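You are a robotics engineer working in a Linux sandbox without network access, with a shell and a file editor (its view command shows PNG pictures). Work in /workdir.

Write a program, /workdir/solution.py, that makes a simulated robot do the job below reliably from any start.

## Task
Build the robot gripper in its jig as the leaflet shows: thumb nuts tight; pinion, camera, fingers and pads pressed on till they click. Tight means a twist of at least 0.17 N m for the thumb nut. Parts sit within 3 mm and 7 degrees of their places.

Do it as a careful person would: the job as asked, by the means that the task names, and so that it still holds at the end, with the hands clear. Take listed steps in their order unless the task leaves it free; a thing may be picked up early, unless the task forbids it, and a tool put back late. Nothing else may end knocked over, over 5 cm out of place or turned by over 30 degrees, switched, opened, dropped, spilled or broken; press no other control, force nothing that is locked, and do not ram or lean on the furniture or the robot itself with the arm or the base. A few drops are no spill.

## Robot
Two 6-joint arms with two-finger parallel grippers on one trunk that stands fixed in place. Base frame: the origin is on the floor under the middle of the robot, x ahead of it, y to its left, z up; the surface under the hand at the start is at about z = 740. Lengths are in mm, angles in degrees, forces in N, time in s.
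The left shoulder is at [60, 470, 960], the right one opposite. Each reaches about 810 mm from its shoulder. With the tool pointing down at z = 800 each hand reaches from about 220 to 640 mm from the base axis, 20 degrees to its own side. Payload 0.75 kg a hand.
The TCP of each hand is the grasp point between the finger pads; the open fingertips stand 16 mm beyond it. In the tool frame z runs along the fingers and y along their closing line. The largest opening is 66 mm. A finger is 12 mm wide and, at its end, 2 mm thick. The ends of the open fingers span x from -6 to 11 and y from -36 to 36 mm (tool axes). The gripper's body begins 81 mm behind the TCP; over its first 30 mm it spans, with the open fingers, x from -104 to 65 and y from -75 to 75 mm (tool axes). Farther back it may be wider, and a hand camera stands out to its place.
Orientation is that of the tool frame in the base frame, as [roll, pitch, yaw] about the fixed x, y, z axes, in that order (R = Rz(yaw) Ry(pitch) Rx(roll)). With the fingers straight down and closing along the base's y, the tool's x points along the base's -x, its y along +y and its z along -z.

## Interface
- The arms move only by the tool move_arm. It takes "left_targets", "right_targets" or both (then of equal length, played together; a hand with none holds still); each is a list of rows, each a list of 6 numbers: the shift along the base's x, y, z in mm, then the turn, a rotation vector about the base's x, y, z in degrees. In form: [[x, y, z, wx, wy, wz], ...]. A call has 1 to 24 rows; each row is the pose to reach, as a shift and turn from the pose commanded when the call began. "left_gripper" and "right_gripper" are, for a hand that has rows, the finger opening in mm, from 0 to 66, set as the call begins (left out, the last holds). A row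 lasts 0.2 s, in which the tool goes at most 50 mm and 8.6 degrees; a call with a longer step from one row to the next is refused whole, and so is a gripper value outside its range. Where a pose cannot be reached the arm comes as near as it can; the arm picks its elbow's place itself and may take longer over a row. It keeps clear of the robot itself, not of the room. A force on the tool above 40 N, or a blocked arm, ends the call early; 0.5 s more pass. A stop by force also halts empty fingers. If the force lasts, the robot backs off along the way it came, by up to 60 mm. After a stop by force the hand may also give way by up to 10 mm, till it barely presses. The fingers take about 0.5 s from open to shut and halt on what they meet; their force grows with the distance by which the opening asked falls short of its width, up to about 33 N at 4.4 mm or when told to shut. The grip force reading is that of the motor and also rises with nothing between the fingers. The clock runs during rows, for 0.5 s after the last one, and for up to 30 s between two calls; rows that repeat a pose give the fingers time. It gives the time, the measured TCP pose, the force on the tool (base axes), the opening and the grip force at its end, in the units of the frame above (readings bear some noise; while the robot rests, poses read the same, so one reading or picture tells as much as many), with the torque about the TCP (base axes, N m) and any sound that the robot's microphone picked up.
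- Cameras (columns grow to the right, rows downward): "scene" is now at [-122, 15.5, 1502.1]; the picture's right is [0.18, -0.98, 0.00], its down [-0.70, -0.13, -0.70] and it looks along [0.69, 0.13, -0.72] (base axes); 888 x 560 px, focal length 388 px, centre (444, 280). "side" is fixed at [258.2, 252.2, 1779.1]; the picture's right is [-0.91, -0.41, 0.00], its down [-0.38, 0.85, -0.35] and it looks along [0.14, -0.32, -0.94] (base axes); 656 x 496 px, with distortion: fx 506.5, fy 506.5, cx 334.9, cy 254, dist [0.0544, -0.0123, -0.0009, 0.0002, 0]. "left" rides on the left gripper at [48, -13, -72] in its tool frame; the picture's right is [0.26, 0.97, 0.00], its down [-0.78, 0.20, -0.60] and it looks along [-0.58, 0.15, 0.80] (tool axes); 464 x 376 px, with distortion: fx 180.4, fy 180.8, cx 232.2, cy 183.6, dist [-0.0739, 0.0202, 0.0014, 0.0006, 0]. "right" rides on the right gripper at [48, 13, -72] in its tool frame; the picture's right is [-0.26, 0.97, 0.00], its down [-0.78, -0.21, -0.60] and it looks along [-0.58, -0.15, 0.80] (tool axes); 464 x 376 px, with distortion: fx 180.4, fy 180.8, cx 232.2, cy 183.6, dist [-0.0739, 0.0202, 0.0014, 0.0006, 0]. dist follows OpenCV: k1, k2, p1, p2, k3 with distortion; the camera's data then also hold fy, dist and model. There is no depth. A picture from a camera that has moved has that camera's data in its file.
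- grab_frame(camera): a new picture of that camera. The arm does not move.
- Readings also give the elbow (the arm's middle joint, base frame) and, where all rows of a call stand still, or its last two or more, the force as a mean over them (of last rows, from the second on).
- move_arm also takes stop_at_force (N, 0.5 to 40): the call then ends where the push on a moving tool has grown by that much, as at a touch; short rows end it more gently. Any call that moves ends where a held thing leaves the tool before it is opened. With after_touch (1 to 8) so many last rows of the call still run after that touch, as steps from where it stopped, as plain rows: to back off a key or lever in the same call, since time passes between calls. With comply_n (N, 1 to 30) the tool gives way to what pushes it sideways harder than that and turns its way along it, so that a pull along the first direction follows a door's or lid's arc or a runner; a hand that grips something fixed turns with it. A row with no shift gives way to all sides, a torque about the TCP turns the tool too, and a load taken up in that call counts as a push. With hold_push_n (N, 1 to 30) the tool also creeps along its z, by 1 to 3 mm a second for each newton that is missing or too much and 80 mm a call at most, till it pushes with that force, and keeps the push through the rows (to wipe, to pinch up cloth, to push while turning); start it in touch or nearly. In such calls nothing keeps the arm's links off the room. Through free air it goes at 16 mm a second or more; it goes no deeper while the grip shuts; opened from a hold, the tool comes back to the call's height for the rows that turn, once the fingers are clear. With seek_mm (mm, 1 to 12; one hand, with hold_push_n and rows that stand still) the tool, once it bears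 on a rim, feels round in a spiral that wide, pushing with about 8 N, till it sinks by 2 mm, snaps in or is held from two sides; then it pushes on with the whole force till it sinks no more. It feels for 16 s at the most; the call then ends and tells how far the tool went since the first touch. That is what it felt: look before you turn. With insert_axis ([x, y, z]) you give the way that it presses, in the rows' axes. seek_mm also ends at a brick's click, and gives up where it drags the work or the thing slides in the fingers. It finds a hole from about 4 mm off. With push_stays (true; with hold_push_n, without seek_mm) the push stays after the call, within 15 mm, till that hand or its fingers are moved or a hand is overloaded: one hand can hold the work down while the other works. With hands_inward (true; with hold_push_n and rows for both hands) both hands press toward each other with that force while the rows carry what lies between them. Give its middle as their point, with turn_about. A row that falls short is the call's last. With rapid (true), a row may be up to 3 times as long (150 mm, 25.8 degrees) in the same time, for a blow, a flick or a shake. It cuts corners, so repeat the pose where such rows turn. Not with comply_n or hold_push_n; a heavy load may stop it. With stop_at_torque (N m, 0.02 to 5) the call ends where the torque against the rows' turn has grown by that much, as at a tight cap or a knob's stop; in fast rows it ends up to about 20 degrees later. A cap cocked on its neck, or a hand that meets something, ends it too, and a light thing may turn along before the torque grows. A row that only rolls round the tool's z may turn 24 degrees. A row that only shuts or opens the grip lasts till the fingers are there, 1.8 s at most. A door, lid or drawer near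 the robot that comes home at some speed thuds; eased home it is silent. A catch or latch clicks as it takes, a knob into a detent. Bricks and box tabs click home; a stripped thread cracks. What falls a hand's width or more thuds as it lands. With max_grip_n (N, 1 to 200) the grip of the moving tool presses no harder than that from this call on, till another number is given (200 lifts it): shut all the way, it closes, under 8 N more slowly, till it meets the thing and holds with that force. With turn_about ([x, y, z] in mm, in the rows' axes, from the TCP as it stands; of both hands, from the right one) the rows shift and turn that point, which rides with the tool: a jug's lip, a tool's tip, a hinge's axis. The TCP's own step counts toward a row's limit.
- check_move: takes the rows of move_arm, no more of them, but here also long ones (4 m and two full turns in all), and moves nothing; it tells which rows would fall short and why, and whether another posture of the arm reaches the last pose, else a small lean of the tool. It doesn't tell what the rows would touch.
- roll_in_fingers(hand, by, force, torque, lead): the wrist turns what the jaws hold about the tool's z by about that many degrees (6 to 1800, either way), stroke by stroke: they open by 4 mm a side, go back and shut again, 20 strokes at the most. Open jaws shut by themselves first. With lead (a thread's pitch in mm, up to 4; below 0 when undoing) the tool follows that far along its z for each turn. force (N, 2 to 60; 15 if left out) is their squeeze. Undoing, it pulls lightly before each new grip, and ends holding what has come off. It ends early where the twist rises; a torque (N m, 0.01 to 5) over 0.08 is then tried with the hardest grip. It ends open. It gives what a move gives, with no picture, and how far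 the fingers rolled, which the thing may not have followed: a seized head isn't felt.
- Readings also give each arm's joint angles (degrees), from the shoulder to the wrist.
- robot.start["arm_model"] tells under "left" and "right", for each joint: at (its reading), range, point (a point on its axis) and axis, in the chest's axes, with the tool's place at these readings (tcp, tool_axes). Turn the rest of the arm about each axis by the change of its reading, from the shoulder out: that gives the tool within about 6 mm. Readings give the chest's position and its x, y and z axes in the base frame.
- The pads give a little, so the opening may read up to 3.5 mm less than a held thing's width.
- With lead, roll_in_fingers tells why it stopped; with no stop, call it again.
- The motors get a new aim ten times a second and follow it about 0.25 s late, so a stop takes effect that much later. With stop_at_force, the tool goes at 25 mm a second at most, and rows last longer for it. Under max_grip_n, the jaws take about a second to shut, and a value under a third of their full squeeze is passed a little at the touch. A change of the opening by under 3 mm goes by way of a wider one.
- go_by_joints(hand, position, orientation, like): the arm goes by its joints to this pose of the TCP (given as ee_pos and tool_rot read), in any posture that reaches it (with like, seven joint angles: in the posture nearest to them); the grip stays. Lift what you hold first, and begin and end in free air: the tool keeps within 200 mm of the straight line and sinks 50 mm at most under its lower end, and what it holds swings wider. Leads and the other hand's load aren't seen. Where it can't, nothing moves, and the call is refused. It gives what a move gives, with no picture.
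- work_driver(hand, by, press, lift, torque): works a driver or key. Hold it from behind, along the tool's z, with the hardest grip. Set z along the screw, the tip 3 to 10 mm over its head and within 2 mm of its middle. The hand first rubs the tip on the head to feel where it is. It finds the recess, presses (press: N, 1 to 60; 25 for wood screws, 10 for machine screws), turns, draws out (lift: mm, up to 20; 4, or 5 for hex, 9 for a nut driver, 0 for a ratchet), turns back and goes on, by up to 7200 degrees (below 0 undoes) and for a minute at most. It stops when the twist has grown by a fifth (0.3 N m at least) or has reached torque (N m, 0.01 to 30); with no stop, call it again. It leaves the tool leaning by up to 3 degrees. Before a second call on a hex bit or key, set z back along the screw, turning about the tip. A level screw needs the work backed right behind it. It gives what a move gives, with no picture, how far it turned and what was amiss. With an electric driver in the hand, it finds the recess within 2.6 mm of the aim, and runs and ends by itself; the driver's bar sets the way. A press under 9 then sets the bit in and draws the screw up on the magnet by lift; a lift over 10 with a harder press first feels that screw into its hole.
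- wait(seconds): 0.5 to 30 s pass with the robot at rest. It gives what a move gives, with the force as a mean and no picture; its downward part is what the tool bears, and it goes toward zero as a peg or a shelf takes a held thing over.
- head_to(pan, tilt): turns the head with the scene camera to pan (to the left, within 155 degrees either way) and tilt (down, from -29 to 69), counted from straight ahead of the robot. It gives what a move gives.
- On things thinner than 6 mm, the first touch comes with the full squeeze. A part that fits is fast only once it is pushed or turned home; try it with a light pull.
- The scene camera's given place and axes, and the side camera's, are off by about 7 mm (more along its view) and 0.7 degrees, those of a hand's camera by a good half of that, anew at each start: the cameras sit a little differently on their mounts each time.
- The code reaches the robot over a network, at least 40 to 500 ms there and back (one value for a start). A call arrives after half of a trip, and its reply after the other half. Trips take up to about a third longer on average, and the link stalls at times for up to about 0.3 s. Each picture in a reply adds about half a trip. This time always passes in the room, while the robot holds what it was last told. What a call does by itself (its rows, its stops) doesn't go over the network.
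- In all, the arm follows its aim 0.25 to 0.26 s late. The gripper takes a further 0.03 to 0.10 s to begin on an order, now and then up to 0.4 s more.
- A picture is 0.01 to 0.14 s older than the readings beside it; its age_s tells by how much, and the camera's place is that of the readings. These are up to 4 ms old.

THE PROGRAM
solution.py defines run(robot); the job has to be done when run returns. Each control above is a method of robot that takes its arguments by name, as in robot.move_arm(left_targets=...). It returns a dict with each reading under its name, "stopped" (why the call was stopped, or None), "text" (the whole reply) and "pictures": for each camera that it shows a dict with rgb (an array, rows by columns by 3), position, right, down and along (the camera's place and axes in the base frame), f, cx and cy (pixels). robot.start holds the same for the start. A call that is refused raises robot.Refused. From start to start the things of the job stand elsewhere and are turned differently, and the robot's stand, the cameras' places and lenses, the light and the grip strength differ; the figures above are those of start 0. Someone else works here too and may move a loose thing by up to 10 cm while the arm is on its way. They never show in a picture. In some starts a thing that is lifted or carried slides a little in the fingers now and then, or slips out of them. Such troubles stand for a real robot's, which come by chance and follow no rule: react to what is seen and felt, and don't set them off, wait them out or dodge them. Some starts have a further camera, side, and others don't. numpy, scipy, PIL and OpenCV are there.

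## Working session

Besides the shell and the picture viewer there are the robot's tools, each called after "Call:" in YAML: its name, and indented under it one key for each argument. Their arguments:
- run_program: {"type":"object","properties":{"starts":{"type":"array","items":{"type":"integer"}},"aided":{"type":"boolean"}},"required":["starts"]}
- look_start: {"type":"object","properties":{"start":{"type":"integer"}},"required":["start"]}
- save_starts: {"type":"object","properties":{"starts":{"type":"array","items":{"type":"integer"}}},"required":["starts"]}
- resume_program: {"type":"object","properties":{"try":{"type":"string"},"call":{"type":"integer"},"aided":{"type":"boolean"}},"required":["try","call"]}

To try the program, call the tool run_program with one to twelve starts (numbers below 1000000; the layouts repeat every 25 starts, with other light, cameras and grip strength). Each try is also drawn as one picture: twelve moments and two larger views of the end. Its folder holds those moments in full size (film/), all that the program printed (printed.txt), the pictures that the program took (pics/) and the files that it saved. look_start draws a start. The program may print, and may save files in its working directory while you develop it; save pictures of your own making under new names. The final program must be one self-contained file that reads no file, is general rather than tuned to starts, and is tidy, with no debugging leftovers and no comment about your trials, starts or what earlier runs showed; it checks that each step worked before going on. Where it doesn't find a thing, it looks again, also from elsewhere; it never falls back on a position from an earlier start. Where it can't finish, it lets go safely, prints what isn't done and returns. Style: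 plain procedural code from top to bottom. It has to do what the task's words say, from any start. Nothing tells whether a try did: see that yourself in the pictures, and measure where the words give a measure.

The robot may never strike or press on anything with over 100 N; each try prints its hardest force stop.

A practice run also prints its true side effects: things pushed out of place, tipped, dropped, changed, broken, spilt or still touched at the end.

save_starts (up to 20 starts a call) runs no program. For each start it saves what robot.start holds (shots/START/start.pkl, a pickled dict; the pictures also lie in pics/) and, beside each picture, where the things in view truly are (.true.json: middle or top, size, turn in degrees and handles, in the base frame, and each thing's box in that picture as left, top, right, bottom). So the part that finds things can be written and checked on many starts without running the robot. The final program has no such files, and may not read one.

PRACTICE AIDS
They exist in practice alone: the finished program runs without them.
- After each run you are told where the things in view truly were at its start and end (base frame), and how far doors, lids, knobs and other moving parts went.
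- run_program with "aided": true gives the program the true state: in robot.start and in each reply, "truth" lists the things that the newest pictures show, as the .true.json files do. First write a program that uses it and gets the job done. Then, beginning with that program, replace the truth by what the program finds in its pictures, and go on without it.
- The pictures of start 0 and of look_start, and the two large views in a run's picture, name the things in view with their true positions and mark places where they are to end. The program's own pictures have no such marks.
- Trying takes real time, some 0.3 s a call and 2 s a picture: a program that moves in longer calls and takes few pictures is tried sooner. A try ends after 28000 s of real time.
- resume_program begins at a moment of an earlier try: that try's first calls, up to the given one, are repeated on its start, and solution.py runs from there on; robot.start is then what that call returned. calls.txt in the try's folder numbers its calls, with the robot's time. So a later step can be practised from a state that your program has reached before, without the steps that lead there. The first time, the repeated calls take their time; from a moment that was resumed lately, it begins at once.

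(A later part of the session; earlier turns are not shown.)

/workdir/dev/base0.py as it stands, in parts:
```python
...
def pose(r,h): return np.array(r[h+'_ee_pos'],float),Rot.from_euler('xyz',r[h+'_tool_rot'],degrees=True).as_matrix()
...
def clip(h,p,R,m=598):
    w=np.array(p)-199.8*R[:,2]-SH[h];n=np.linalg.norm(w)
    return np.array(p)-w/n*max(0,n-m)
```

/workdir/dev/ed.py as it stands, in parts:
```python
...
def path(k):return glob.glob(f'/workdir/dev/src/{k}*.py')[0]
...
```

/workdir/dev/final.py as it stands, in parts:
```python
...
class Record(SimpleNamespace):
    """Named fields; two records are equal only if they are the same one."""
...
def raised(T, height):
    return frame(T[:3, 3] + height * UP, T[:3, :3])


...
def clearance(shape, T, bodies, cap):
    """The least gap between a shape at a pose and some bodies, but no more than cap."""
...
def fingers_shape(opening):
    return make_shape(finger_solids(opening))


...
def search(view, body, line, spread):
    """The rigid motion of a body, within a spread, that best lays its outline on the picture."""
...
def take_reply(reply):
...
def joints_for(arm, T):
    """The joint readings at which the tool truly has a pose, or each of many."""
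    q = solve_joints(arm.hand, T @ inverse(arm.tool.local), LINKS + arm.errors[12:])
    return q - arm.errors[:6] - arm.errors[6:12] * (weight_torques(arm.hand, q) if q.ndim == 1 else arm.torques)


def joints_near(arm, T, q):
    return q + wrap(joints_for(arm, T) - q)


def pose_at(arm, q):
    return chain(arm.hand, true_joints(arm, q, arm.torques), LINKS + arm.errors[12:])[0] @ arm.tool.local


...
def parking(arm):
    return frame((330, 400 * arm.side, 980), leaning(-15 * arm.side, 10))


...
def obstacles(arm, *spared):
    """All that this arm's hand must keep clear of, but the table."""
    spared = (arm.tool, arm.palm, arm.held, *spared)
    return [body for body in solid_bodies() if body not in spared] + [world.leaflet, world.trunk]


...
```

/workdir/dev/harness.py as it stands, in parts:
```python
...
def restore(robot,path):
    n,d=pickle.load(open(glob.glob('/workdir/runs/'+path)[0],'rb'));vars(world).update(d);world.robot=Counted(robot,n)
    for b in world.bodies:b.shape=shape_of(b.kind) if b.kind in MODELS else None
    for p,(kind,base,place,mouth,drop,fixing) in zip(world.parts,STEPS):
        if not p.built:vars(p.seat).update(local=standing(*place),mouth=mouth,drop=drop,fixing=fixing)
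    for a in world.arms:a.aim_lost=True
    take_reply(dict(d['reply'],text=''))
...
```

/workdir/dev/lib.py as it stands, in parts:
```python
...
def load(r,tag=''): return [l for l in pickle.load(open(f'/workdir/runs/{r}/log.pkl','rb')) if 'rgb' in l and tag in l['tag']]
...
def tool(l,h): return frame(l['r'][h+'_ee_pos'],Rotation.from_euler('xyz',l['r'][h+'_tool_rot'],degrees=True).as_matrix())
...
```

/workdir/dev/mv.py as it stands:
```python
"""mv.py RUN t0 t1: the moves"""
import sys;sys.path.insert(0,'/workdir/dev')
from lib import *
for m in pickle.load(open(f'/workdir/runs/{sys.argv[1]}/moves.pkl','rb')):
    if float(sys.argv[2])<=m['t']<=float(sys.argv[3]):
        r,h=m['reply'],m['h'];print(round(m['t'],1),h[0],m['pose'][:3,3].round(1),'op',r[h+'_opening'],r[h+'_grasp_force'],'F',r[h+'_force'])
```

```bash
cd /workdir; for s in 2 3 6 8 10 11 12 21; do echo "== $s"; t0=$(grep "PART deck" runs/029_start$s/log.txt | head -1 | tr -d '[' | cut -d']' -f1); t1=$(grep "SEATED deck" runs/029_start$s/log.txt | tail -1 | tr -d '[' | cut -d']' -f1); dev/lg 029_start$s $t0 $t1 | grep "hop\|over\|land\|before\|held" | cut -c1-100; done
```

```text
== 2
[577] hop left 58 lean 4 False [ -33. 53. 64. -2. 60. -127.] [ -51. 58. 54. -1. 64. -142.]
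[626] hop right 58 lean 28 True [ 48. 53. 70. 27. 37. 112.] [ 33. 58. 49. 24. 57. 106.]
[674] over 2 [-1.3 0.1 1.8 0.13 0.06 0.2 ] 43
[676] land [-1.0 -0.91 -6.96 -0. 0.26 -0.03]
[679] before 0.5 [ 1.3 -0.59 5.45 0.51 -0.22 -0.12] 0.0 [2.3, 0.6, 5.5]
[680] before 2 [ 2.6 -0.82 5.12 0.85 -0.44 -0.19] 0.0 [4.3, 1.5, 8.8]
[683] held 4.8 2.2 7.8 [ 0.9 0.76 5.81 1.25 -0.21 0.29]
[689] over 2 [-1.2 -0.4 2.93 -0.06 0.39 -0. ] 7.8
[691] land [-1.0 -0.41 -5.64 -0.18 0.49 -0.12]
[692] before 0.5 [ 0.1 -0.24 1.86 0.12 0.15 0.07] 0.0 [-3.5, -3.2, 3.8]
[694] before 2 [ 1.1 -0.17 1.02 0.38 -0.02 0.06] 0.0 [0.8, 0.3, 6.8]
[694] held 1.0 1.6 2.7 [0.9 0.73 2.05 0.42 0.12 0.24]
== 3
[504] hop left 58 lean 36 True [ -1. 42. 97. -54. 46. -63.] [ -31. 61. 46. -38. 57. -106.]
[544] over 3 [-0.6 0.47 0.89 -0.01 0.17 0.16] 43
[546] land [-0.6 0.36 -4.9 0.06 0.24 0.12]
[549] before 0.5 [ 0.0 -0.32 0.38 -0.31 0.05 -0.12] 0.0 [5.3, -3.3, 4.1]
[550] held 0.4 1.6 2.9 [ 1.2 -1.17 2.37 -0.31 0.13 -0.17]
== 6
[460] hop left 58 lean 36 True [ -7. 42. 97. -59. 40. -66.] [ -31. 59. 50. -40. 54. -104.]
[503] over 1 [-3.1 0.18 2.6 0.05 0.63 -0.23] 43
[511] over 2 [-1.0 -0.1 2.74 -0.04 0.35 -0.26] 43
[513] land [-0.7 0.45 -3.28 -0.21 0.3 -0.28]
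[516] before 0.5 [-0.8 0.38 1.02 -0.6 0.37 -0.2 ] 0.0 [-0.6, 1.2, 4.0]
[517] held 1.0 0.1 2.6 [-0.4 0.01 1.38 -0.62 0.58 -0.3 ]
== 8
[834] hop left 58 lean 0 False [ -30. 57. 55. 2. 68. -116.] [ -50. 57. 56. 2. 67. -128.]
[875] hop right 58 lean 28 True [ 50. 53. 70. 22. 32. 139.] [ 31. 59. 47. 29. 60. 109.]
[919] over 2 [-2.1 -0.18 2.25 -0.27 0.44 0.22] 43
[926] over 2 [-2.6 1.31 0.57 -0.11 0.14 0.07] 43
[934] over 2 [-2.5 1.31 0.72 -0.07 0.14 0.51] 43
[941] over 2 [-2.1 0.45 2.27 -0.42 0.58 -0.11] 43
[949] over 3 [-0.5 0.01 1.43 0.09 -0.22 -0.08] 43
[951] land [-1.7 0.22 -4.15 0.03 -0.15 0.01]
[954] before 0.5 [-1.7 -0.18 0.34 0.3 -0.14 -0.12] 0.0 [4.3, 1.5, 6.0]
[955] held 0.3 0.0 0.7 [ 0.1 0.59 0.54 0.03 -0.17 -0.25]
== 10
[439] hop left 58 lean 36 True [ -5. 42. 97. -54. 45. -60.] [ -32. 61. 46. -37. 56. -103.]
[482] over 1 [-1.7 0.24 2.5 0.06 0.28 -0.04] 43
[485] land [-1.2 -0.13 -2.27 -0.12 0.23 -0.07]
[487] land [-1.4 -0.22 -8.98 -0.06 0.31 -0.28]
[490] before 0.5 [-0.3 -0.1 1.26 -0.42 0.01 -0.14] 0.0 [4.3, -1.4, 3.6]
[491] before 2 [-0.3 -0.22 0.95 -0.45 0. -0.21] 0.0 [-12.7, 9.6, 6.2]
[492] held 1.0 1.1 3.2 [ 0.3 -1.61 2.84 -0.18 0.26 -0.13]
== 11
[446] hop left 58 lean 0 False [-24. 50. 69. -2. 61. -98.] [-47. 53. 63. -2. 64. -80.]
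[480] hop right 58 lean 28 True [ 60. 56. 62. -20. 39. -136.] [ 31. 59. 48. 30. 60. 110.]
[537] over 2 [-1.1 0.3 1.63 0.07 -0.03 0. ] 43
[539] land [-1.0 0.82 -5.06 0.14 0.12 0.19]
[542] before 0.5 [-0.6 0.89 0.17 0.32 -0.02 0.19] 0.0 [3.1, 1.3, 1.5]
[542] held 0.2 0.0 1.0 [-0.5 0.04 0.71 0.14 0.16 0.21]
== 12
[414] hop left 58 lean 40 True [-28. 56. 69. 37. 78. 51.] [ -31. 61. 48. -42. 56. -100.]
[457] over 2 [-0.8 -0.07 1.54 -0.38 0.14 0.13] 43
[459] land [-0.7 0.09 -3.74 -0.45 -0.03 -0.23]
[462] before 0.5 [-0.4 0.15 0.19 -0.59 -0.24 -0.1 ] 0.0 [4.1, -1.9, 2.7]
[463] held 0.2 -0.5 0.6 [-0.4 -0.17 0.46 -0.1 0.01 0.11]
== 21
[438] hop left 58 lean 40 True [ -2. 50. 82. -50. 62. -63.] [ -30. 61. 48. -45. 57. -105.]
[480] over 3 [-1.6 0.2 0.38 0.02 0.01 -0.01] 43
[482] land [-0.8 -0.08 -2.57 -0.1 -0.14 0.03]
[485] before 0.5 [-1.1 -0.01 0.4 -0.31 -0.1 -0.15] 0.0 [-1.2, 1, 4.9]
[486] held 0.4 0.4 1.7 [-0.8 -0.09 0.86 -0.55 0.09 -0.1 ]
```

```bash
cd /workdir; dev/lg 029_start1 795 845 obs | grep "obs" | awk '{print $1,$3,$4,$5,$6}' | uniq | tr '\n' ';' | cut -c1-1200; echo; python dev/mv.py 029_start1 798 835
```

```text
[797] 158 l housing 0.6;[797] 159 r deck 0.8;[797] 158 l deck 0.7;[797] 159 r deck 0.8;[797] 158 l deck 0.7;[810] 161 r housing 0.4;[810] 160 l housing 0.5;[810] 161 r deck 0.2;[810] 160 l deck 0.3;[810] 161 r deck 0.2;[810] 160 l deck 0.3;[810] 161 r deck 0.9;[810] 160 l deck 0.7;[815] 162 l housing 0.2;[815] 163 r deck 0.9;[815] 162 l deck 0.8;[840] 164 l housing 0.3;[840] 165 r deck 0.3;[840] 164 l deck 0.3;[840] 165 r deck 0.3;[840] 164 l deck 0.3;[840] 165 r deck 0.3;[840] 164 l deck 0.3;[840] 165 r deck 0.3;[840] 164 l deck 0.3;[840] 165 r deck 0.3;[840] 164 l deck 0.3;[840] 165 r deck 0.2;[840] 164 l deck 0.2;[840] 165 r deck 0.2;[840] 164 l deck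 0.4;[840] 165 r deck 0.3;[840] 164 l deck 0.4;[840] 165 r deck 0.3;[840] 164 l deck 0.4;[840] 165 r deck 0.3;[840] 164 l deck 0.5;[840] 165 r deck 0.4;[840] 164 l deck 0.7;[840] 165 r deck 0.4;[840] 164 l deck 0.5;[840] 165 r deck 0.2;[840] 164 l deck 0.3;[840] 165 r deck 0.3;[840] 164 l deck 0.3;[840] 165 r deck 0.2;[840] 164 l deck 0.3;

798.6 r [555.5 -80.7 841.1] op 57.5 31.5 F [-3.0, -1.8, 2.3]
800.4 r [555.9 -78.7 840. ] op 57.5 31.8 F [-8.1, -5.5, 7.9]
802.4 r [556.1 -77.9 835.1] op 57.5 32.1 F [5.5, 2.5, 8.6]
805.1 r [560.4 -73.3 820.2] op 57.6 32.5 F [-3.7, -7.1, 25.9]
807.3 r [562.4 -70.7 815. ] op 57.5 32.5 F [-1.1, -5.3, 20.7]
809.3 r [564.  -69.1 808.7] op 56.5 28.3 F [-8.3, -7.8, 20.2]
810.3 r [563.7 -68.8 808.6] op 56.4 28.5 F [0.6, 0.0, -2.4]
814.2 r [549.  -73.2 816.3] op 56.4 28.4 F [8.4, 3.0, -4.1]
815.2 r [549.1 -72.8 816.3] op 56.4 28.6 F [6.4, 2.1, -3.9]
819.3 l [336.9 400.1 983.6] op 66.0 0.0 F [7.3, -3.0, 0.9]
821.3 r [545.2 -78.  823. ] op 56.4 28.2 F [3.7, 0.5, -1.2]
824.3 r [543.1 -83.1 828.3] op 56.3 27.8 F [4.8, 2.2, 0.8]
827.0 r [541.2 -88.9 835.7] op 56.3 28.1 F [5.9, 3.1, 0.7]
```

```bash
cd /workdir; python dev/v.py 029_start1 deck 0 158 160 162 159 161 165
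```

```text
(no output)
```

View /tmp/m.png

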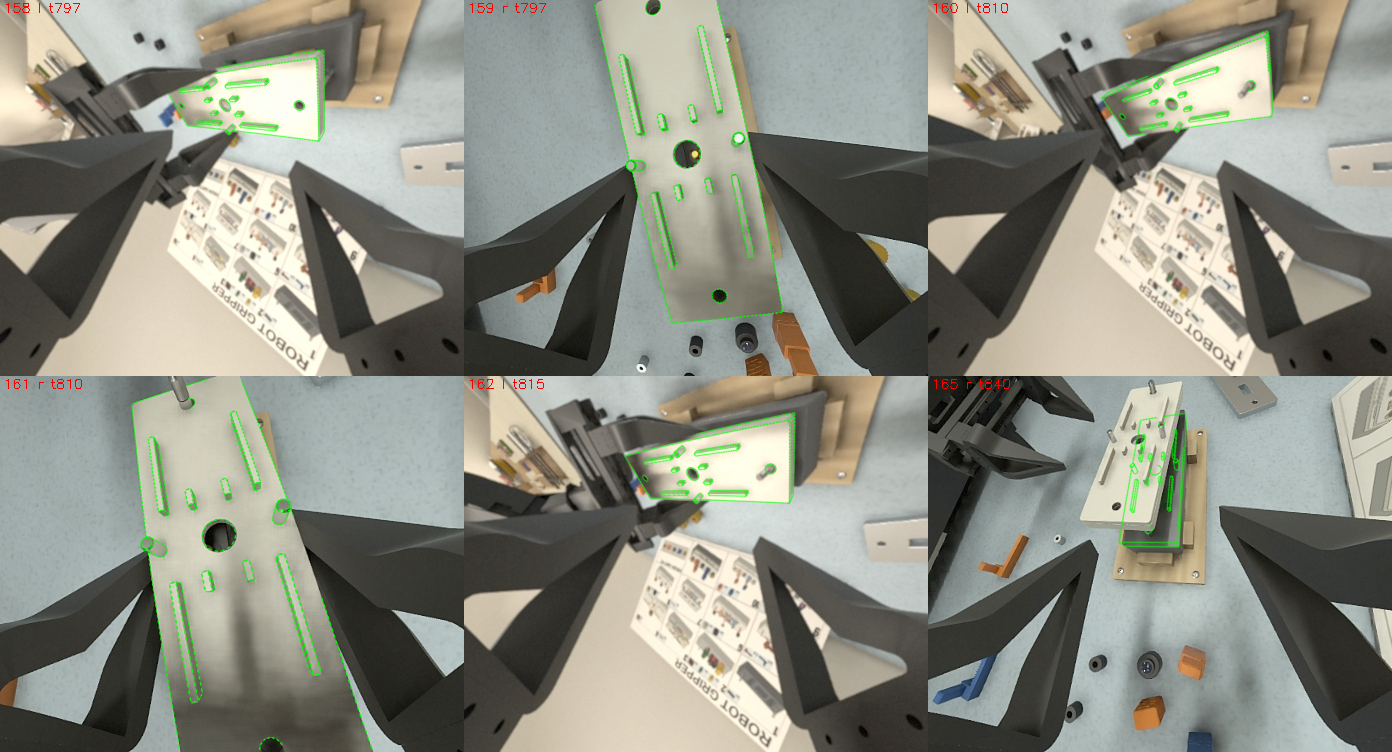

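```bash
cd /workdir; python dev/mv.py 029_start14 518 572; python dev/mv.py 029_start12 3025 3050;  cat dev/src/d_world.py | sed -n 60,185p
```

```text
520.6 l [548.5 273.2 855.7] op 54.6 20.0 F [14.1, -1.2, -7.5]
527.2 l [519.   48.8 892.7] op 65.9 0.0 F [3.3, -2.9, -4.5]
531.3 r [560.6 -73.7 891.9] op 65.9 0.0 F [-12.0, -6.4, 2.2]
536.4 r [ 325.1 -402.3  977.4] op 65.9 0.0 F [6.6, 1.3, -0.3]
540.9 r [536.5 -52.7 907.5] op 65.9 0.0 F [-9.5, -6.3, 1.7]
544.7 r [ 324.5 -403.3  975.9] op 65.9 0.0 F [7.0, 1.9, 0.1]
549.5 r [534.8 -54.9 907.2] op 65.9 0.1 F [-9.3, -5.3, 1.0]
553.0 r [ 323.1 -400.9  974.1] op 65.9 0.0 F [7.0, 2.1, 0.8]
557.9 r [538.2 -53.5 908.2] op 65.9 0.0 F [-10.2, -6.0, 0.4]
561.6 r [ 324.1 -399.6  978.1] op 65.9 0.0 F [6.6, 1.0, 0.9]
565.8 r [557.8 -76.1 890. ] op 65.9 0.0 F [-12.2, -6.9, 2.6]
569.5 r [ 324.9 -402.3  978.2] op 65.9 0.0 F [6.5, 1.5, 1.3]
3025.3 r [546.5  -8.  893.3] op 15.2 32.8 F [3.7, 6.1, 2.4]
3027.2 r [547.3  -8.  892.7] op 15.2 33.3 F [1.6, 1.9, 4.7]
3029.2 r [546.2  -7.2 885.5] op 15.2 32.8 F [-0.2, -0.4, 3.3]
3030.7 r [545.9  -6.8 874.1] op 15.2 32.9 F [1.0, 2.6, 5.8]
3032.2 r [545.7  -6.9 872.6] op 15.2 32.7 F [2.0, 3.9, 4.5]
3033.1 r [545.3  -6.9 872.7] op 15.2 32.9 F [7.5, 11.3, -0.6]
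3035.2 r [544.8  -6.6 872.6] op 15.2 32.7 F [6.1, 9.5, -0.3]
3036.9 r [546.   -7.3 872.6] op 23.0 0.0 F [3.7, 7.0, -0.6]
3039.0 r [545.7  -7.8 901.9] op 23.0 0.1 F [2.7, 3.1, -5.6]
3044.8 l [539.1  92.9 939.1] op 66.0 0.0 F [3.0, -2.7, -4.9]
3049.5 l [328.3 401.  982.3] op 66.0 0.0 F [6.6, -2.9, 0.5]
#
# Every body hangs on a parent: the table, the housing, a tool. One Kalman filter holds how
# unsure each of these poses is, together with each arm's errors: six joint offsets, six
# flexes under its own weight and three link lengths.

TABLE = 740.0
PIVOT = np.array([500.0, 0.0, 780.0])
ARM_ERRORS = [1.2, 1.2, 1.2, 3, 3, 3.5, 0, 0.05, 0.08, 0.3, 0.3, 0, 1, 1, 0.7]
DRIFT = np.array([1.0, 1.0, 1.0, 0.3, 0.3, 0.3])
world = Record()


def new_slot(sigma):
    start = len(world.cov)
    world.cov = block_diag(world.cov, np.diag(np.square(sigma)))
    return slice(start, len(world.cov))


def own_twists(T):
    """Turns a step in a pose's own axes into a shift and a turn about PIVOT."""
    twists = np.zeros((6, 6))
    x, y, z = (T[:3, 3] - PIVOT) * DEG
    twists[:3, :3] = twists[3:, 3:] = T[:3, :3]
    twists[:3, 3:] = np.array([[0, -z, y], [z, 0, -x], [-y, x, 0]]) @ T[:3, :3]
    return twists


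def add_body(kind, parent, local, sigma):
    body = Record(kind=kind, parent=parent, local=local, slot=new_slot(sigma), halo=-0.08,
                  shape=shape_of(kind) if kind in MODELS else None, known=True, built=False)
    world.bodies.append(body)
    refresh()
    return body


def true_joints(arm, q, torques):
    return q + arm.errors[:6] + arm.errors[6:12] * torques


def refresh():
    """Works out each body's pose T, and J, how that pose moves with the filter's state."""
    for body in world.bodies:
        body.T = None
    for arm in world.arms:
        T, arm.places, axes = chain(arm.hand, true_joints(arm, arm.q, arm.torques), LINKS + arm.errors[12:])
        twists = np.c_[np.cross(arm.places[[0, 0, 1, 2, 2, 2]] - PIVOT, axes) * DEG, axes].T
        stretches = np.c_[unit(np.diff(arm.places, axis=0)), np.zeros((3, 3))].T
        arm.T, arm.J = T, np.zeros((6, len(world.cov)))
        arm.J[:, arm.slot] = np.c_[twists, twists * arm.torques, stretches]
    for body in world.bodies:
        work_out(body)


def work_out(body):
    if body.T is not None:
        return
    if body.parent is None:
        body.T, body.J = body.local, np.zeros((6, len(world.cov)))
    else:
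        work_out(body.parent)
        body.T, body.J = body.parent.T @ body.local, body.parent.J.copy()
    body.J[:, body.slot] += own_twists(body.T)


def remember():
    return [body.local for body in world.bodies], [arm.errors for arm in world.arms]


def correct(memory, step):
    """Sets the state to a remembered one plus a step."""
    for body, local in zip(world.bodies, memory[0]):
        own = step[body.slot]
        body.local = local @ frame(own[:3], turn(*own[3:])) if own.any() else local
    for arm, errors in zip(world.arms, memory[1]):
        arm.errors = errors + step[arm.slot]
    refresh()


def save_state():
    return remember(), world.cov.copy()


def load_state(state):
    world.cov = state[1].copy()
    correct(state[0], np.zeros(len(world.cov)))


def loosen(body, sigma, axes=None):
    """Adds doubt about a body's pose, in its own axes or in those of another pose."""
    spread = np.diag(sigma) if axes is None else np.linalg.solve(own_twists(body.T), own_twists(axes)) * sigma
    world.cov[body.slot, body.slot] += spread @ spread.T


def fade(body, kept):
    world.cov[body.slot] *= kept
    world.cov[:, body.slot] *= kept


def suppose(body, parent, T, sigma):
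    """Forgets what was known of a body's pose and starts from a guess."""
    body.parent, body.local = parent, T if parent is None else inverse(parent.T) @ T
    fade(body, 0.0)
    loosen(body, sigma)
    refresh()


def hang(body, parent, sigma):
    """Lets a body ride on another parent from now on."""
    change = np.eye(len(world.cov))
    change[body.slot] = np.linalg.solve(own_twists(body.T), body.J - parent.J)
    world.cov = change @ world.cov @ change.T
    body.parent, body.local = parent, inverse(parent.T) @ body.T
    loosen(body, sigma)
    refresh()


def doubt(body, other):
    """Standard deviations of one body's pose against another's, in its own axes."""
    H = np.linalg.solve(own_twists(body.T), body.J - other.J)
    return np.sqrt(np.maximum(dot(H @ world.cov, H), 0))


def solid_bodies():
    return [body for body in world.bodies if body.shape is not None and body.known]
```

```bash
cd /workdir; cat > dev/t_way.py <<'E'
import sys,os;sys.path.insert(0,'/workdir/dev');os.chdir('/tmp')
from harness import *
run,cp,t,h=sys.argv[1],sys.argv[2],float(sys.argv[3]),sys.argv[4]
restore(Record(start=None,Refused=None),f'{run}/cp_{cp}.pkl')
M=pickle.load(open(f'/workdir/runs/{run}/moves.pkl','rb'))
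m=[m for m in M if m['t']<=t][-1]
take_reply(dict(m['reply'],text=''))
arm=[a for a in world.arms if a.hand[0]==h][0]
print(arm.q,arm.tool.T[:3,3],JOINT_LOW,JOINT_HIGH)
T=parking(arm);ends=arm.tool.T,T
for level in np.arange(min(end[2, 3] for end in ends), TABLE + 340, 25):
    start, end = (joints_near(arm, raised(pose, max(level - pose[2, 3], 0)), q).clip(JOINT_LOW - [0, 0, 5, 0, 0, 0], JOINT_HIGH) for pose, q in zip(ends, (arm.q, joints_for(arm, T))))
    worst=[]
    for i,q in enumerate(np.linspace(start,end,30)):
        P=pose_at(arm,q)
        for nm,s in(('f',fingers_shape(66)),('p',arm.palm.shape)):
            for b in obstacles(arm):worst.append((round(clearance(s,P,[b],30),1),i,nm,getattr(b,'kind','fixed')))
    print(round(level),start.round(),end.round(),min(worst))
E
python dev/t_way.py 029_start14 3 537 l; ls runs/029_start12/cp*| tail -30 | tr '\n' ' ' | sed 's#runs/029_start12/##g'; python dev/t_way.py 029_start12 18 3045 r
```

```text
[-44.84  39.63  66.72  10.4   44.17 -18.32] [522.85  51.47 895.98] [-170  -95   27 -168    7 -169] [170  66 172 168 120 169]
896 [-45.  40.  67.  10.  44. -18.] [-15. -19. 126.  -0.  63.   2.] (30, 0, 'f', 'battery')
921 [-45.  38.  64.  10.  48. -17.] [-15. -19. 126.  -0.  63.   2.] (30, 0, 'f', 'battery')
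946 [-45.  37.  62.   9.  52. -17.] [-15. -19. 126.  -0.  63.   2.] (30, 0, 'f', 'battery')
971 [-45.  36.  58.   9.  56. -16.] [-15. -19. 126.  -0.  63.   2.] (30, 0, 'f', 'battery')
996 [-45.  36.  54.   8.  61. -15.] [-15. -20. 124.  -0.  67.   2.] (30, 0, 'f', 'battery')
1021 [-45.  36.  48.   8.  66. -14.] [-15. -21. 119.  -0.  72.   2.] (30, 0, 'f', 'battery')
1046 [-45.  38.  41.   8.  71. -13.] [-15. -22. 115.  -0.  76.   2.] (30, 0, 'f', 'battery')
1071 [-45.  40.  31.   7.  78. -12.] [-15. -22. 110.  -0.  81.   2.] (30, 0, 'f', 'battery')
cp_0.pkl cp_1.pkl cp_10.pkl cp_11.pkl cp_12.pkl cp_13.pkl cp_14.pkl cp_15.pkl cp_16.pkl cp_17.pkl cp_18.pkl cp_19.pkl cp_2.pkl cp_20.pkl cp_3.pkl cp_4.pkl cp_5.pkl cp_6.pkl cp_7.pkl cp_8.pkl cp_9.pkl [  52.46   53.26   44.71  -38.26   56.81 -115.28] [543.71  -1.02 910.54] [-170  -95   27 -168    7 -169] [170  66 172 168 120 169]
911 [  52.   53.   45.  -38.   57. -115.] [ 13. -19. 126.   3.  63.  -2.] (np.float64(21.3), 0, 'f', 'blue pad')
936 [  52.   52.   42.  -37.   60. -118.] [ 13. -19. 126.   3.  63.  -2.] (np.float64(22.2), 1, 'p', 'left palm')
961 [  52.   52.   38.  -35.   63. -121.] [ 13. -19. 126.   3.  63.  -2.] (np.float64(6.1), 1, 'p', 'left palm')
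986 [  52.   52.   32.  -34.   67. -125.] [ 13. -20. 125.   3.  65.  -2.] (np.float64(-9.8), 0, 'p', 'left palm')
1011 [  52.   55.   23.  -32.   73. -129.] [ 13. -21. 121.   3.  70.  -2.] (np.float64(-10.0), 0, 'p', 'left palm')
1036 [  52.   52.   23.  -32.   75. -131.] [ 13. -21. 117.   3.  75.  -2.] (np.float64(1.0), 0, 'f', 'left palm')
1061 [  52.   50.   23.  -31.   76. -132.] [ 13. -22. 112.   3.  79.  -2.] (np.float64(6.6), 0, 'f', 'left palm')
```

```bash
cd /workdir; dev/lg 029_start11 1330 2010 | cut -c1-150 | awk 'NR<45 || NR%9==0'
```

```text
[1339] twist 10 op 22.6 21.6 lag 0.088 read -0.014
[1344] nut 0.8 [-0.02 0.26 6.03 -0.61 0.11] [(663, -116, 751, -64), (556, 7, 833, 173)]
[1350] twist 10 op 22.6 22.3 lag 0.061 read -0.075
[1362] twist 10 op 22.8 22.3 lag -0.001 read -0.014
[1367] nut 0.9 [-0.01 0.21 5.93 -0.52 0.36] [(663, -116, 751, -64), (556, 7, 833, 14)]
[1373] twist 10 op 22.6 22.2 lag 0.021 read -0.092
[1384] twist 10 op 23.0 22.1 lag -0.016 read -0.06
[1390] nut 0.9 [-0.0 0.31 5.44 -0.83 0.09] [(663, -116, 751, -64), (556, 6, 832, -139)]
[1396] twist 10 op 22.6 21.8 lag -0.001 read -0.049
[1408] twist 10 op 23.0 21.9 lag 0.021 read -0.085
[1413] nut 0.8 [-0.01 0.17 5.14 -0.38 0.21] [(663, -116, 751, -64), (556, 6, 832, 67)]
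[1419] twist 10 op 22.6 21.8 lag 0.025 read -0.127
[1431] twist 10 op 22.8 22.0 lag -0.002 read -0.105
[1436] nut 0.8 [-0.02 0.15 4.62 -0.43 0.19] [(663, -116, 751, -64), (556, 6, 831, -87)]
[1442] twist 10 op 22.6 22.0 lag -0.04 read -0.056
[1454] twist 10 op 22.8 22.3 lag -0.039 read -0.05
[1459] nut 0.8 [-0. 0.16 4.18 -0.5 0.07] [(663, -116, 751, -64), (556, 7, 831, 120)]
[1466] twist 10 op 22.8 21.7 lag -0.066 read -0.092
[1477] twist 10 op 22.6 21.7 lag -0.009 read -0.067
[1482] nut 0.9 [-0.0 0.19 3.95 -0.41 0.21] [(663, -116, 751, -64), (556, 6, 830, -33)]
[1488] twist 10 op 23.0 22.2 lag 0.015 read -0.085
[1500] twist 10 op 22.6 21.7 lag -0.051 read -0.163
[1505] nut 0.9 [-0. 0.14 3.66 -0.33 0.15] [(663, -116, 751, -64), (556, 6, 830, 175)]
[1512] twist 10 op 23.0 21.3 lag 0.009 read -0.106
[1524] twist 10 op 22.6 22.7 lag -0.056 read -0.067
[1529] nut 0.8 [-0.02 0.16 3.28 -0.41 0.17] [(663, -116, 751, -64), (556, 6, 830, 22)]
[1535] twist 10 op 22.8 22.0 lag 0.054 read -0.054
[1546] twist 10 op 23.0 22.1 lag -0.008 read -0.073
[1552] nut 0.9 [-0. 0.1 2.99 -0.4 0.04] [(663, -116, 751, -64), (556, 6, 829, -137)]
[1558] twist 10 op 22.6 22.1 lag 0.006 read -0.021
[1570] twist 10 op 23.0 21.5 lag 0.042 read -0.088
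[1575] nut 0.8 [-0.03 0.1 2.4 -0.22 0.26] [(663, -116, 751, -64), (556, 6, 829, 67)]
[1582] twist 10 op 22.6 21.6 lag -0.023 read -0.028
[1593] twist 10 op 22.6 22.1 lag -0.035 read -0.096
[1598] nut 0.8 [-0.02 0.1 1.92 -0.16 0.21] [(663, -116, 751, -64), (556, 7, 828, -91)]
[1605] twist 10 op 22.8 21.8 lag -0.006 read 0.064
[1616] twist 10 op 22.6 22.3 lag -0.034 read 0.078
[1622] nut 0.8 [-0. 0.14 1.55 -0.35 0.05] [(663, -116, 751, -64), (556, 6, 828, 116)]
[1628] twist 10 op 23.0 22.5 lag -0.023 read -0.116
[1640] twist 10 op 22.6 22.0 lag -0.039 read -0.024
[1645] nut 0.8 [-0. 0.11 1.29 -0.07 0.13] [(663, -116, 751, -64), (556, 6, 827, -38)]
[1651] twist 10 op 22.6 22.0 lag 0.141 read 0.112
[1662] twist 10 op 22.6 22.2 lag 0.16 read 0.146
[1668] nut 0.8 [-0.02 0.11 0.67 -0.26 0.19] [(663, -116, 751, -64), (556, 7, 827, -64)]
[1674] twist 10 op 22.6 22.2 lag 0.165 read 0.053
[1743] twist 10 op 22.6 22.3 lag 0.091 read -0.037
[1811] twist 10 op 22.8 21.9 lag 0.048 read 0.005
[1880] twist 10 op 22.8 22.5 lag 0.022 read -0.022
[1947] twist 10 op 22.8 22.1 lag 0.129 read 0.133
[2008] SEATED thumb nut 0.8 [-0.23 -0.76 0.37 -0.09 0.15 0. ] free 0.86 [-0.33 -0.89 0.57 -0.19 0.46 -0.01] 0.0 [(663, -116, 751, -64), (556, 7, 827, 
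```

```bash
cd /workdir; cat > dev/nuts.py <<'E'
import sys,re,glob
for d in sys.argv[1:]:
    print('==',d);out=[]
    for l in open(glob.glob(f'/workdir/runs/{d}/log.txt')[0]):
        if m:=re.search(r'twist (\d+) op (\S+) (\S+) lag (\S+) read (\S+)',l):
            out.append(f"{float(m[4])*100:.0f}"+(f"(dry,{m[1]})" if float(m[3])<3 else ''));g=m[3]
        elif m:=re.search(r'\[(\d+)\]   nut (\S+) \[(.*?)\] (.*)',l):
            tr=[x for x in eval(m[4]) if x[2]>800];out.append(f"|h{float(m[3].split()[2]):.1f}"+''.join(f"@{x[3]:.0f}" for x in tr))
        elif 'TROUBLE' in l and out or 'CHECKPOINT' in l and out:print(l.split()[0],'g',g,*out[:1],'..',*out[-int(__import__('os').environ.get('N',24)):],'->',l.split(']')[1].strip()[:30]);out=[]
E
N=60 python dev/nuts.py 029_start11 | head -2; python dev/nuts.py 029_start21 029_start3 029_start12
```

```text
== 029_start11
[1996] g 22.1 |h6.0@-39 .. |h3.0@-137 1 4 |h2.4@67 -2 -4 |h1.9@-91 -1 -3 |h1.6@116 -2 -4 |h1.3@-38 14 16 |h0.7@-64 16 11 |h0.5@-65 11 10 |h0.3@-66 10 7 |h0.3@-67 9 2 |h0.3@-68 6 1 |h0.4@-68 3 5 |h0.4@-69 5 -0 |h0.4@-70 4 5 |h0.4@-70 5 11 |h0.3@-71 2 6 |h0.4@-72 8 9 |h0.3@-72 14 13 |h0.3@-73 13 8 |h-0.0@-73 11 3 |h0.2@-74 7 |h-0.2@-74 -> TROUBLE the thumb nut did not 
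== 029_start21
[2205] g 26.4 |h5.4@-111 .. 4 4 |h-0.2@-146 5 2 |h0.1@-147 2 4 |h-0.1@-148 8 2 |h-0.2@-149 14 11 |h-0.1@-150 10 7 |h-0.1@-151 8 14 |h-0.1@-152 4 11 |h1.0@-153 -> TROUBLE the thumb nut did not 
[2289] g 26.3 |h-0.6@-153 .. |h-0.6@-153 -4(dry,16) |h-0.2@-153 11 21 |h-0.1@-153 22 |h1.2@-154 -> CHECKPOINT 14 call 1231
[2790] g 23.6 |h6.3@8@-153 .. -0 -7 |h2.4@-137@-153 -0 -1 |h1.9@37@-153 -7 4 |h1.3@-167@-153 -8 8 |h0.9@9@-153 23 16 |h0.8@-22@-153 19 22 |h0.9@-26@-153 55 11 |h0.9@-32@-153 33 41 |h0.6@-33@-153 -> CHECKPOINT 15 call 1425
== 029_start3
[2078] g 30.3 |h6.2@50 .. |h5.6@-132 3 3 |h4.7@-41 1 -3 |h3.6@48 -5 -6 |h2.8@138 3 3 |h2.1@-131 -1 -5 |h1.2@-43 -5 -1 |h0.5@46 16 30 |h0.4@15 27 |h0.4@14 -> CHECKPOINT 14 call 1030
[2647] g 30.4 |h7.0@0@14 .. |h2.9@-10@14 3 -0 |h2.4@170@15 8 -4 |h1.9@-11@14 20 12 |h1.9@-49@14 12 18 |h1.9@-50@14 15 17 |h1.4@-52@14 22 28 |h1.6@-53@14 23 26 |h1.5@-55@14 25 |h0.4@-55@14 -> CHECKPOINT 15 call 1246
== 029_start12
[1622] g 27.3 |h5.6@-94 .. |h4.4@90 1 -4 |h3.8@180 -1 -2 |h3.3@-91 -2 -2 |h2.6@-1 -6 -1 |h1.9@89 -4 -6 |h1.2@179 -2 0 |h0.5@-91 14 20 |h0.9@-136 22 |h1.6@-137 -> CHECKPOINT 14 call 856
[2146] g 25.2 |h5.7@-136@-36 .. |h3.7@-136@90 -4 3 |h3.2@-136@-109 -6 -9 |h2.7@-136@62 0 -2 |h2.1@-136@-137 -13 -10 |h1.6@-136@31 -2 -5 |h1.2@-136@-168 -4 -9 |h0.6@-136@0 7 21 |h0.6@-136@-66 22 |h0.3@-136@-67 -> CHECKPOINT 15 call 1089
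```

```bash
cd /workdir; ls runs/029_start12 | grep -v cp_; grep -l "twist" runs/*/log.txt | tr '\n' ' '; ls dev/exp*; for s in 1 2 3 6 8 10 11 12 14 21; do python - <<E
import pickle,numpy as np
M=pickle.load(open('/workdir/runs/029_start$s/moves.pkl','rb'))
print($s,[ (h,round(float(np.median([m['reply'][h+'_grasp_force'] for m in M if m['h']==h and m['reply'][h+'_grasp_force']>8 and m['tag']!='thumb nut'] or [0])),1)) for h in('left','right')])
E
done; N=200 python dev/nuts.py 029_start11 | tail -2 | cut -c1-700
```

```text
calls.txt
film
film.png
log.txt
moves.pkl
obs.pks
pics
pics.pks
printed.txt
solution.py
runs/028_start0/log.txt runs/028_start18/log.txt runs/029_start11/log.txt runs/029_start12/log.txt runs/029_start21/log.txt runs/029_start3/log.txt dev/exp_build.py
dev/exp_resume.py
1 [('left', 32.0), ('right', 32.0)]
2 [('left', 33.1), ('right', 33.0)]
3 [('left', 29.9), ('right', 29.9)]
6 [('left', 33.0), ('right', 33.0)]
8 [('left', 22.0), ('right', 22.0)]
10 [('left', 29.0), ('right', 29.0)]
11 [('left', 22.2), ('right', 22.0)]
12 [('left', 33.0), ('right', 33.0)]
14 [('left', 19.9), ('right', 0.0)]
21 [('left', 33.0), ('right', 33.0)]
[2702] g 22.5 |h0.1@-74 .. |h0.1@-74 -2(dry,10) |h0.2@-74 15 3 |h0.3@-74 9 16 |h0.2@-75 13 7 |h0.2@-75 8 5 |h0.2@-76 8 11 |h0.2@-77 14 7 |h0.2@-77 12 18 |h0.2@-78 6 8 |h-0.3@-78 18 14 |h0.1@-79 10 19 |h0.2@-79 12 14 |h0.2@-79 18 20 |h0.2@-80 14 22 |h0.2@-80 13 22 |h0.3@-81 11 18 |h0.3@-81 24 22 |h0.1@-81 21 18 |h0.3@-82 20 19 |h0.2@-82 23 30 |h0.3@-82 10 24 |h0.3@-83 21 20 |h0.4@-83 22 19 |h0.2@-83 22 28 |h0.1@-84 23 16 |h0.2@-84 21 25 |h0.3@-84 21 24 |h0.3@-84 20 20 |h0.3@-85 23 23 |h0.3@-85 22 21 |h0.3@-85 28 |h-0.1@-85 -> TROUBLE the thumb nut did not 
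[3359] g 22.1 |h0.6@-85 .. |h0.6@-85 6(dry,12) |h0.5@-85 23 21 |h0.5@-85 23 16 |h0.4@-86 26 15 |h0.4@-86 21 25 |h0.2@-86 16 23 |h0.3@-86 15 23 |h0.4@-87 26 22 |h0.4@-87 17 22 |h0.4@-87 16 25 |h-0.1@-87 20 17 |h-0.3@-87 20 20 |h-0.0@-87 11 23 |h0.2@-88 19 21 |h-0.3@-88 14 30 |h-0.4@-88 15 25 |h-0.6@-88 25 30 |h-0.5@-88 14 25 |h-0.4@-88 18 26 |h-0.6@-89 25 24 |h-0.6@-89 24 24 |h-0.5@-89 18 27 |h-0.6@-89 28 12 |h-0.5@-88 20 20 |h-0.4@-89 7 19 |h-0.4@-89 31 23 |h0.0@-90 -> TROUBLE the thumb nut did not 
```

```bash
cd /workdir; dev/lg 029_start2 700 1500 | grep -v " over \|lowered\|in hand\|left at" | cut -c1-165
```

```text
[700] SEATED deck 0.7 [-0.88 0.42 -0.18 0.35 0.16 0.15] free 0.78 [-0.85 0.47 -0.17 0.45 0.23 0.16] 0.0 [(556, -64, 795, -90)]
[700] CHECKPOINT 4 call 411
[717] PART pinion 0.7 [557.46 312.58 739.9 ] -2 0 [(562, 316, 745, -110)]
[717] hop left 17 lean 0 False [-18. 50. 70. 2. 59. -19.] [-55. 38. 94. 2. 48. -58.]
[732] SLID pinion 1.0 0.58 0.7
[744] hop right 17 lean 20 True [68. 57. 58. -6. 42. 2.] [42. 54. 52. -8. 52. 8.]
[769] SLID pinion 1.0 0.62 0.8
[787] land [-1.6 -0.0 -7.42 -0.45 0.4 -0.21]
[788] before 0.5 [-0.7 -0.27 0.38 -0.39 0.24 -0.15] 0.0 [-2.8, -3.7, 5.4]
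[788] SOUND heard: snap
[790] before 2 [-1.0 -0.21 -0.71 -0.43 0.33 -0.23] 0.0 [-2.2, -4, 5.4]
[791] held -0.7 0.7 0.7 [-0.6 0.97 0.41 -0.39 1.66 -0.31]
[796] SEATED pinion 0.7 [-0.49 0.04 -0.06 -0.06 0.05 -0. ] free 0.81 [-0.42 -0.18 0.22 -2.18 0.15 -0.05] 0.0 [(556, -64, 802, -138)]
[796] CHECKPOINT 5 call 471
[818] PART blue rack 0.7 [ 430.91 -390.16 740. ] -111 0 [(453, -366, 757, -111)]
[818] hop right 10 lean 32 True [ 6. 44. 86. 11. 77. 15.] [ 51. 59. 45. -32. 55. -124.]
[860] land [-0.0 -0.3 -3.52 -0.11 -1.06 -0.59]
[861] before 0.5 [ 0.8 -0.4 0.31 -0.04 -1.3 -0.35] 0.0 [0.2, 0.6, 6.3]
[862] held 0.3 1.8 1.7 [ 2.4 0.78 1.6 0.15 -1.11 0.4 ]
[862] slide 3.34
[864] slide 1.4
[865] slide 1.08
[866] slide -1.11
[867] slide -2.81
[872] SEATED blue rack 0.8 [-0.82 0.39 0.22 -0.17 -0.06 0.94] free 0.89 [-0.82 0.27 0.32 -0.58 -0.14 0.94] 0.1 [(551, -55, 813, 91)]
[872] CHECKPOINT 6 call 518
[888] PART orange rack 0.7 [ 318.8 -229.81 740. ] -62 0 [(316, -204, 757, -62)]
[888] hop right 10 lean 20 True [ 31. 24. 123. 31. 35. 59.] [ 32. 54. 50. 16. 64. 110.]
[946] land [ 0.4 0.21 -3.08 0.03 -0.12 0.17]
[947] before 0.5 [ 1.3 -0.08 0.3 0.14 -0.42 0.13] 0.0 [1.6, 0.6, 5.0]
[948] held 0.3 0.9 1.1 [ 1.4 0.77 0.62 -0.21 -1.6 0.34]
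[948] slide 2.06
[949] slide 1.93
[950] slide 1.62
[951] slide 1.4
[957] SEATED orange rack 0.7 [-0.09 -0.14 0.04 0.07 -0.23 0.35] free 0.73 [-0.05 -0.07 0.1 0.28 -0.35 0.36] 0.6 [(560, -74, 813, -90)]
[957] CHECKPOINT 7 call 574
[973] PART spacer 0.7 [ 502.15 -419.8 739.9 ] -3 0 [(634, -319, 746, -77), (510, -418, 746, -115)]
[973] hop right 16 lean 36 True [ -8. 34. 114. 65. 33. 51.] [ 51. 57. 52. -29. 39. -141.]
[1018] SLID spacer 1.0 0.68 0.86
[1027] land [ 2.0 -0.17 1.41 -0.09 -1.27 -0.05]
[1035] land [-0.0 -1.1 -2.56 -0.19 -0.35 -0.16]
[1037] before 0.5 [ 4.0 -3.8 20.91 0.59 -1.65 -0.5 ] 3.0 [-6.4, -3.9, 16.9]
[1039] before 2 [ 6.9 -5.34 21.71 1.17 -2.75 -0.84] 3.0 [-10.4, -9.5, 18.8]
[1042] SLID spacer 1.0 0.6 0.84
[1042] held 19.5 0.6 22.4 [ 6.0 -3.5 24.56 -2.14 5.55 -0.56]
[1051] land [-1.1 -1.31 -6.22 -0.53 1.46 0.1 ]
[1052] before 0.5 [ 0.0 -2.08 7.71 -0.28 0.94 -0.03] 6.0 [-0.5, 0, 5.6]
[1054] before 2 [ 0.1 -1.9 3.64 -0.32 0.79 0.03] 6.0 [-6, -5, 4.1]
[1055] held -2.4 -0.0 -1.3 [ 2.4 0.14 4.62 -0.15 0.9 -0.09]
[1060] SEATED spacer 0.6 [ 0. -0.32 0.08 0. -0.03 0. ] free 0.9 [-1.58 0.33 1.38 0.49 -0.9 -0.01] 0.0 [(634, -319, 746, -77), (556, 8, 802, -139)]
[1060] CHECKPOINT 8 call 639
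[1086] PART spacer 0.5 [ 629.35 -318.41 739.9 ] 0 0 [(634, -319, 746, -77), (556, 8, 802, -139)]
[1086] hop right 16 lean 8 True [ 14. 58. 55. 3. 59. 136.] [ 33. 53. 53. 2. 66. 136.]
[1146] land [ 0.1 -0.19 -4.53 -0.18 0.04 -0. ]
[1148] before 0.5 [ 0.5 -1.05 -0.01 -0.04 -0.08 -0.22] 0.0 [3.2, 2.7, 5.1]
[1149] held -0.0 0.6 0.5 [ 0.5 0.45 0.25 -1.54 0.74 -0.22]
[1154] SEATED spacer 0.8 [-0.45 0.2 0.24 -0.07 -0.07 0. ] free 0.86 [-0.45 0.14 0.44 -0.72 -0.69 0. ] 0.0 [(556, -136, 802, -52), (556, 8, 802, -139)]
[1154] CHECKPOINT 9 call 703
[1172] PART roller 0.6 [ 411.25 -123.6 739.9 ] 0 0 [(556, -98, 772, -90), (417, -122, 745, -59), (453, -212, 745, -79)]
[1172] hop right 12 lean 24 True [ 53. 38. 99. -38. 31. 75.] [ 42. 57. 46. -13. 51. 20.]
[1210] land [-0.0 -0.31 -0.91 0.24 -0.25 -0.27]
[1212] land [-1.5 -0.3 -9.42 -0. -0.06 -0.48]
[1213] before 0.5 [-0.4 -0.12 0.76 0.16 -0.24 -0.39] 4.5 [0.3, 0.6, 4.7]
[1214] held -3.7 -0.0 -3.2 [-0.1 0.26 1.25 0.25 0.15 -0.15]
[1219] SEATED roller 0.7 [-0.34 -0.28 -0.05 0.03 -0.03 -0. ] free 0.72 [-0.29 -0.51 0.33 0.39 -0.52 -0.01] 0.0 [(556, -98, 772, -90), (579, -63, 801, -46), (453, -21
[1219] CHECKPOINT 10 call 746
[1239] PART roller 0.5 [ 447.77 -210.79 739.9 ] 0 0 [(556, -98, 772, -90), (579, -63, 801, -46), (453, -212, 745, -79)]
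[1239] hop right 12 lean 16 True [ 29. 35. 102. 19. 33. 105.] [ 45. 54. 52. -13. 59. -147.]
[1282] SLID roller 1.0 0.44 0.81
[1297] land [-1.2 -0.72 -5.2 0.09 0.57 -0.13]
[1298] before 0.5 [-0.5 -0.64 4.22 0.28 0.45 0. ] 6.0 [-1.2, -1.2, 2.9]
[1299] held -1.8 0.1 -1.6 [-0.5 0.53 4.26 0.62 0.78 0.3 ]
[1304] SEATED roller 0.8 [-0.27 0.57 -0.16 -0.03 0.07 -0. ] free 0.82 [-0.41 0.51 -0.05 -0.81 1.9 -0. ] 0.0 [(556, -98, 772, -90), (580, -64, 801, -46), (533, -64, 8
[1304] CHECKPOINT 11 call 794
[1322] PART cover 0.7 [654.54 245.91 740. ] 72 0 [(660, 248, 748, -108)]
[1322] hop left 6 lean 24 False [-22. 57. 58. 4. 40. -7.] [-55. 43. 86. 29. 34. -63.]
[1356] hop right 58 lean 28 True [ 54. 56. 64. 15. 33. 139.] [ 33. 57. 48. 24. 60. 107.]
[1400] land [ 1.4 0.11 1.57 0.79 -0.28 -0.47]
[1415] land [ 0.9 -0.39 -1.59 0.24 -0. -0.32]
[1424] land [ 2.1 -1.14 1.81 -0.11 -0.11 -0.36]
[1428] SLID cover 1.0 0.64 0.81
[1432] land [ 1.1 -1.52 -0.53 1.74 0.05 -0.23]
[1459] land [ 2.3 0.02 1.65 0.51 -0.47 0.13]
[1468] land [ 2.1 0.2 1.7 0.63 -0.08 -0.37]
[1474] land [-0.3 -1.97 -1.41 0.26 0.34 0.02]
[1476] land [-0.1 -1.31 -4.42 0.16 0.36 -0.08]
[1478] before 0.5 [ 1.6 -1.4 4.46 0.46 -0.28 0.01] 0.0 [1.6, 0.2, 2.8]
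[1479] before 2 [ 2.1 -1.54 3.95 1.17 -0.4 -0.13] 0.0 [10.2, 5.9, 9.0]
[1482] held 3.8 0.5 9.0 [ 0.0 -0.14 4.37 -3.05 0.22 0.26]
[1496] land [ 2.4 0.35 0.4 0.83 -0.5 -0.68]
[1496] TROUBLE the cover did not find its place
```

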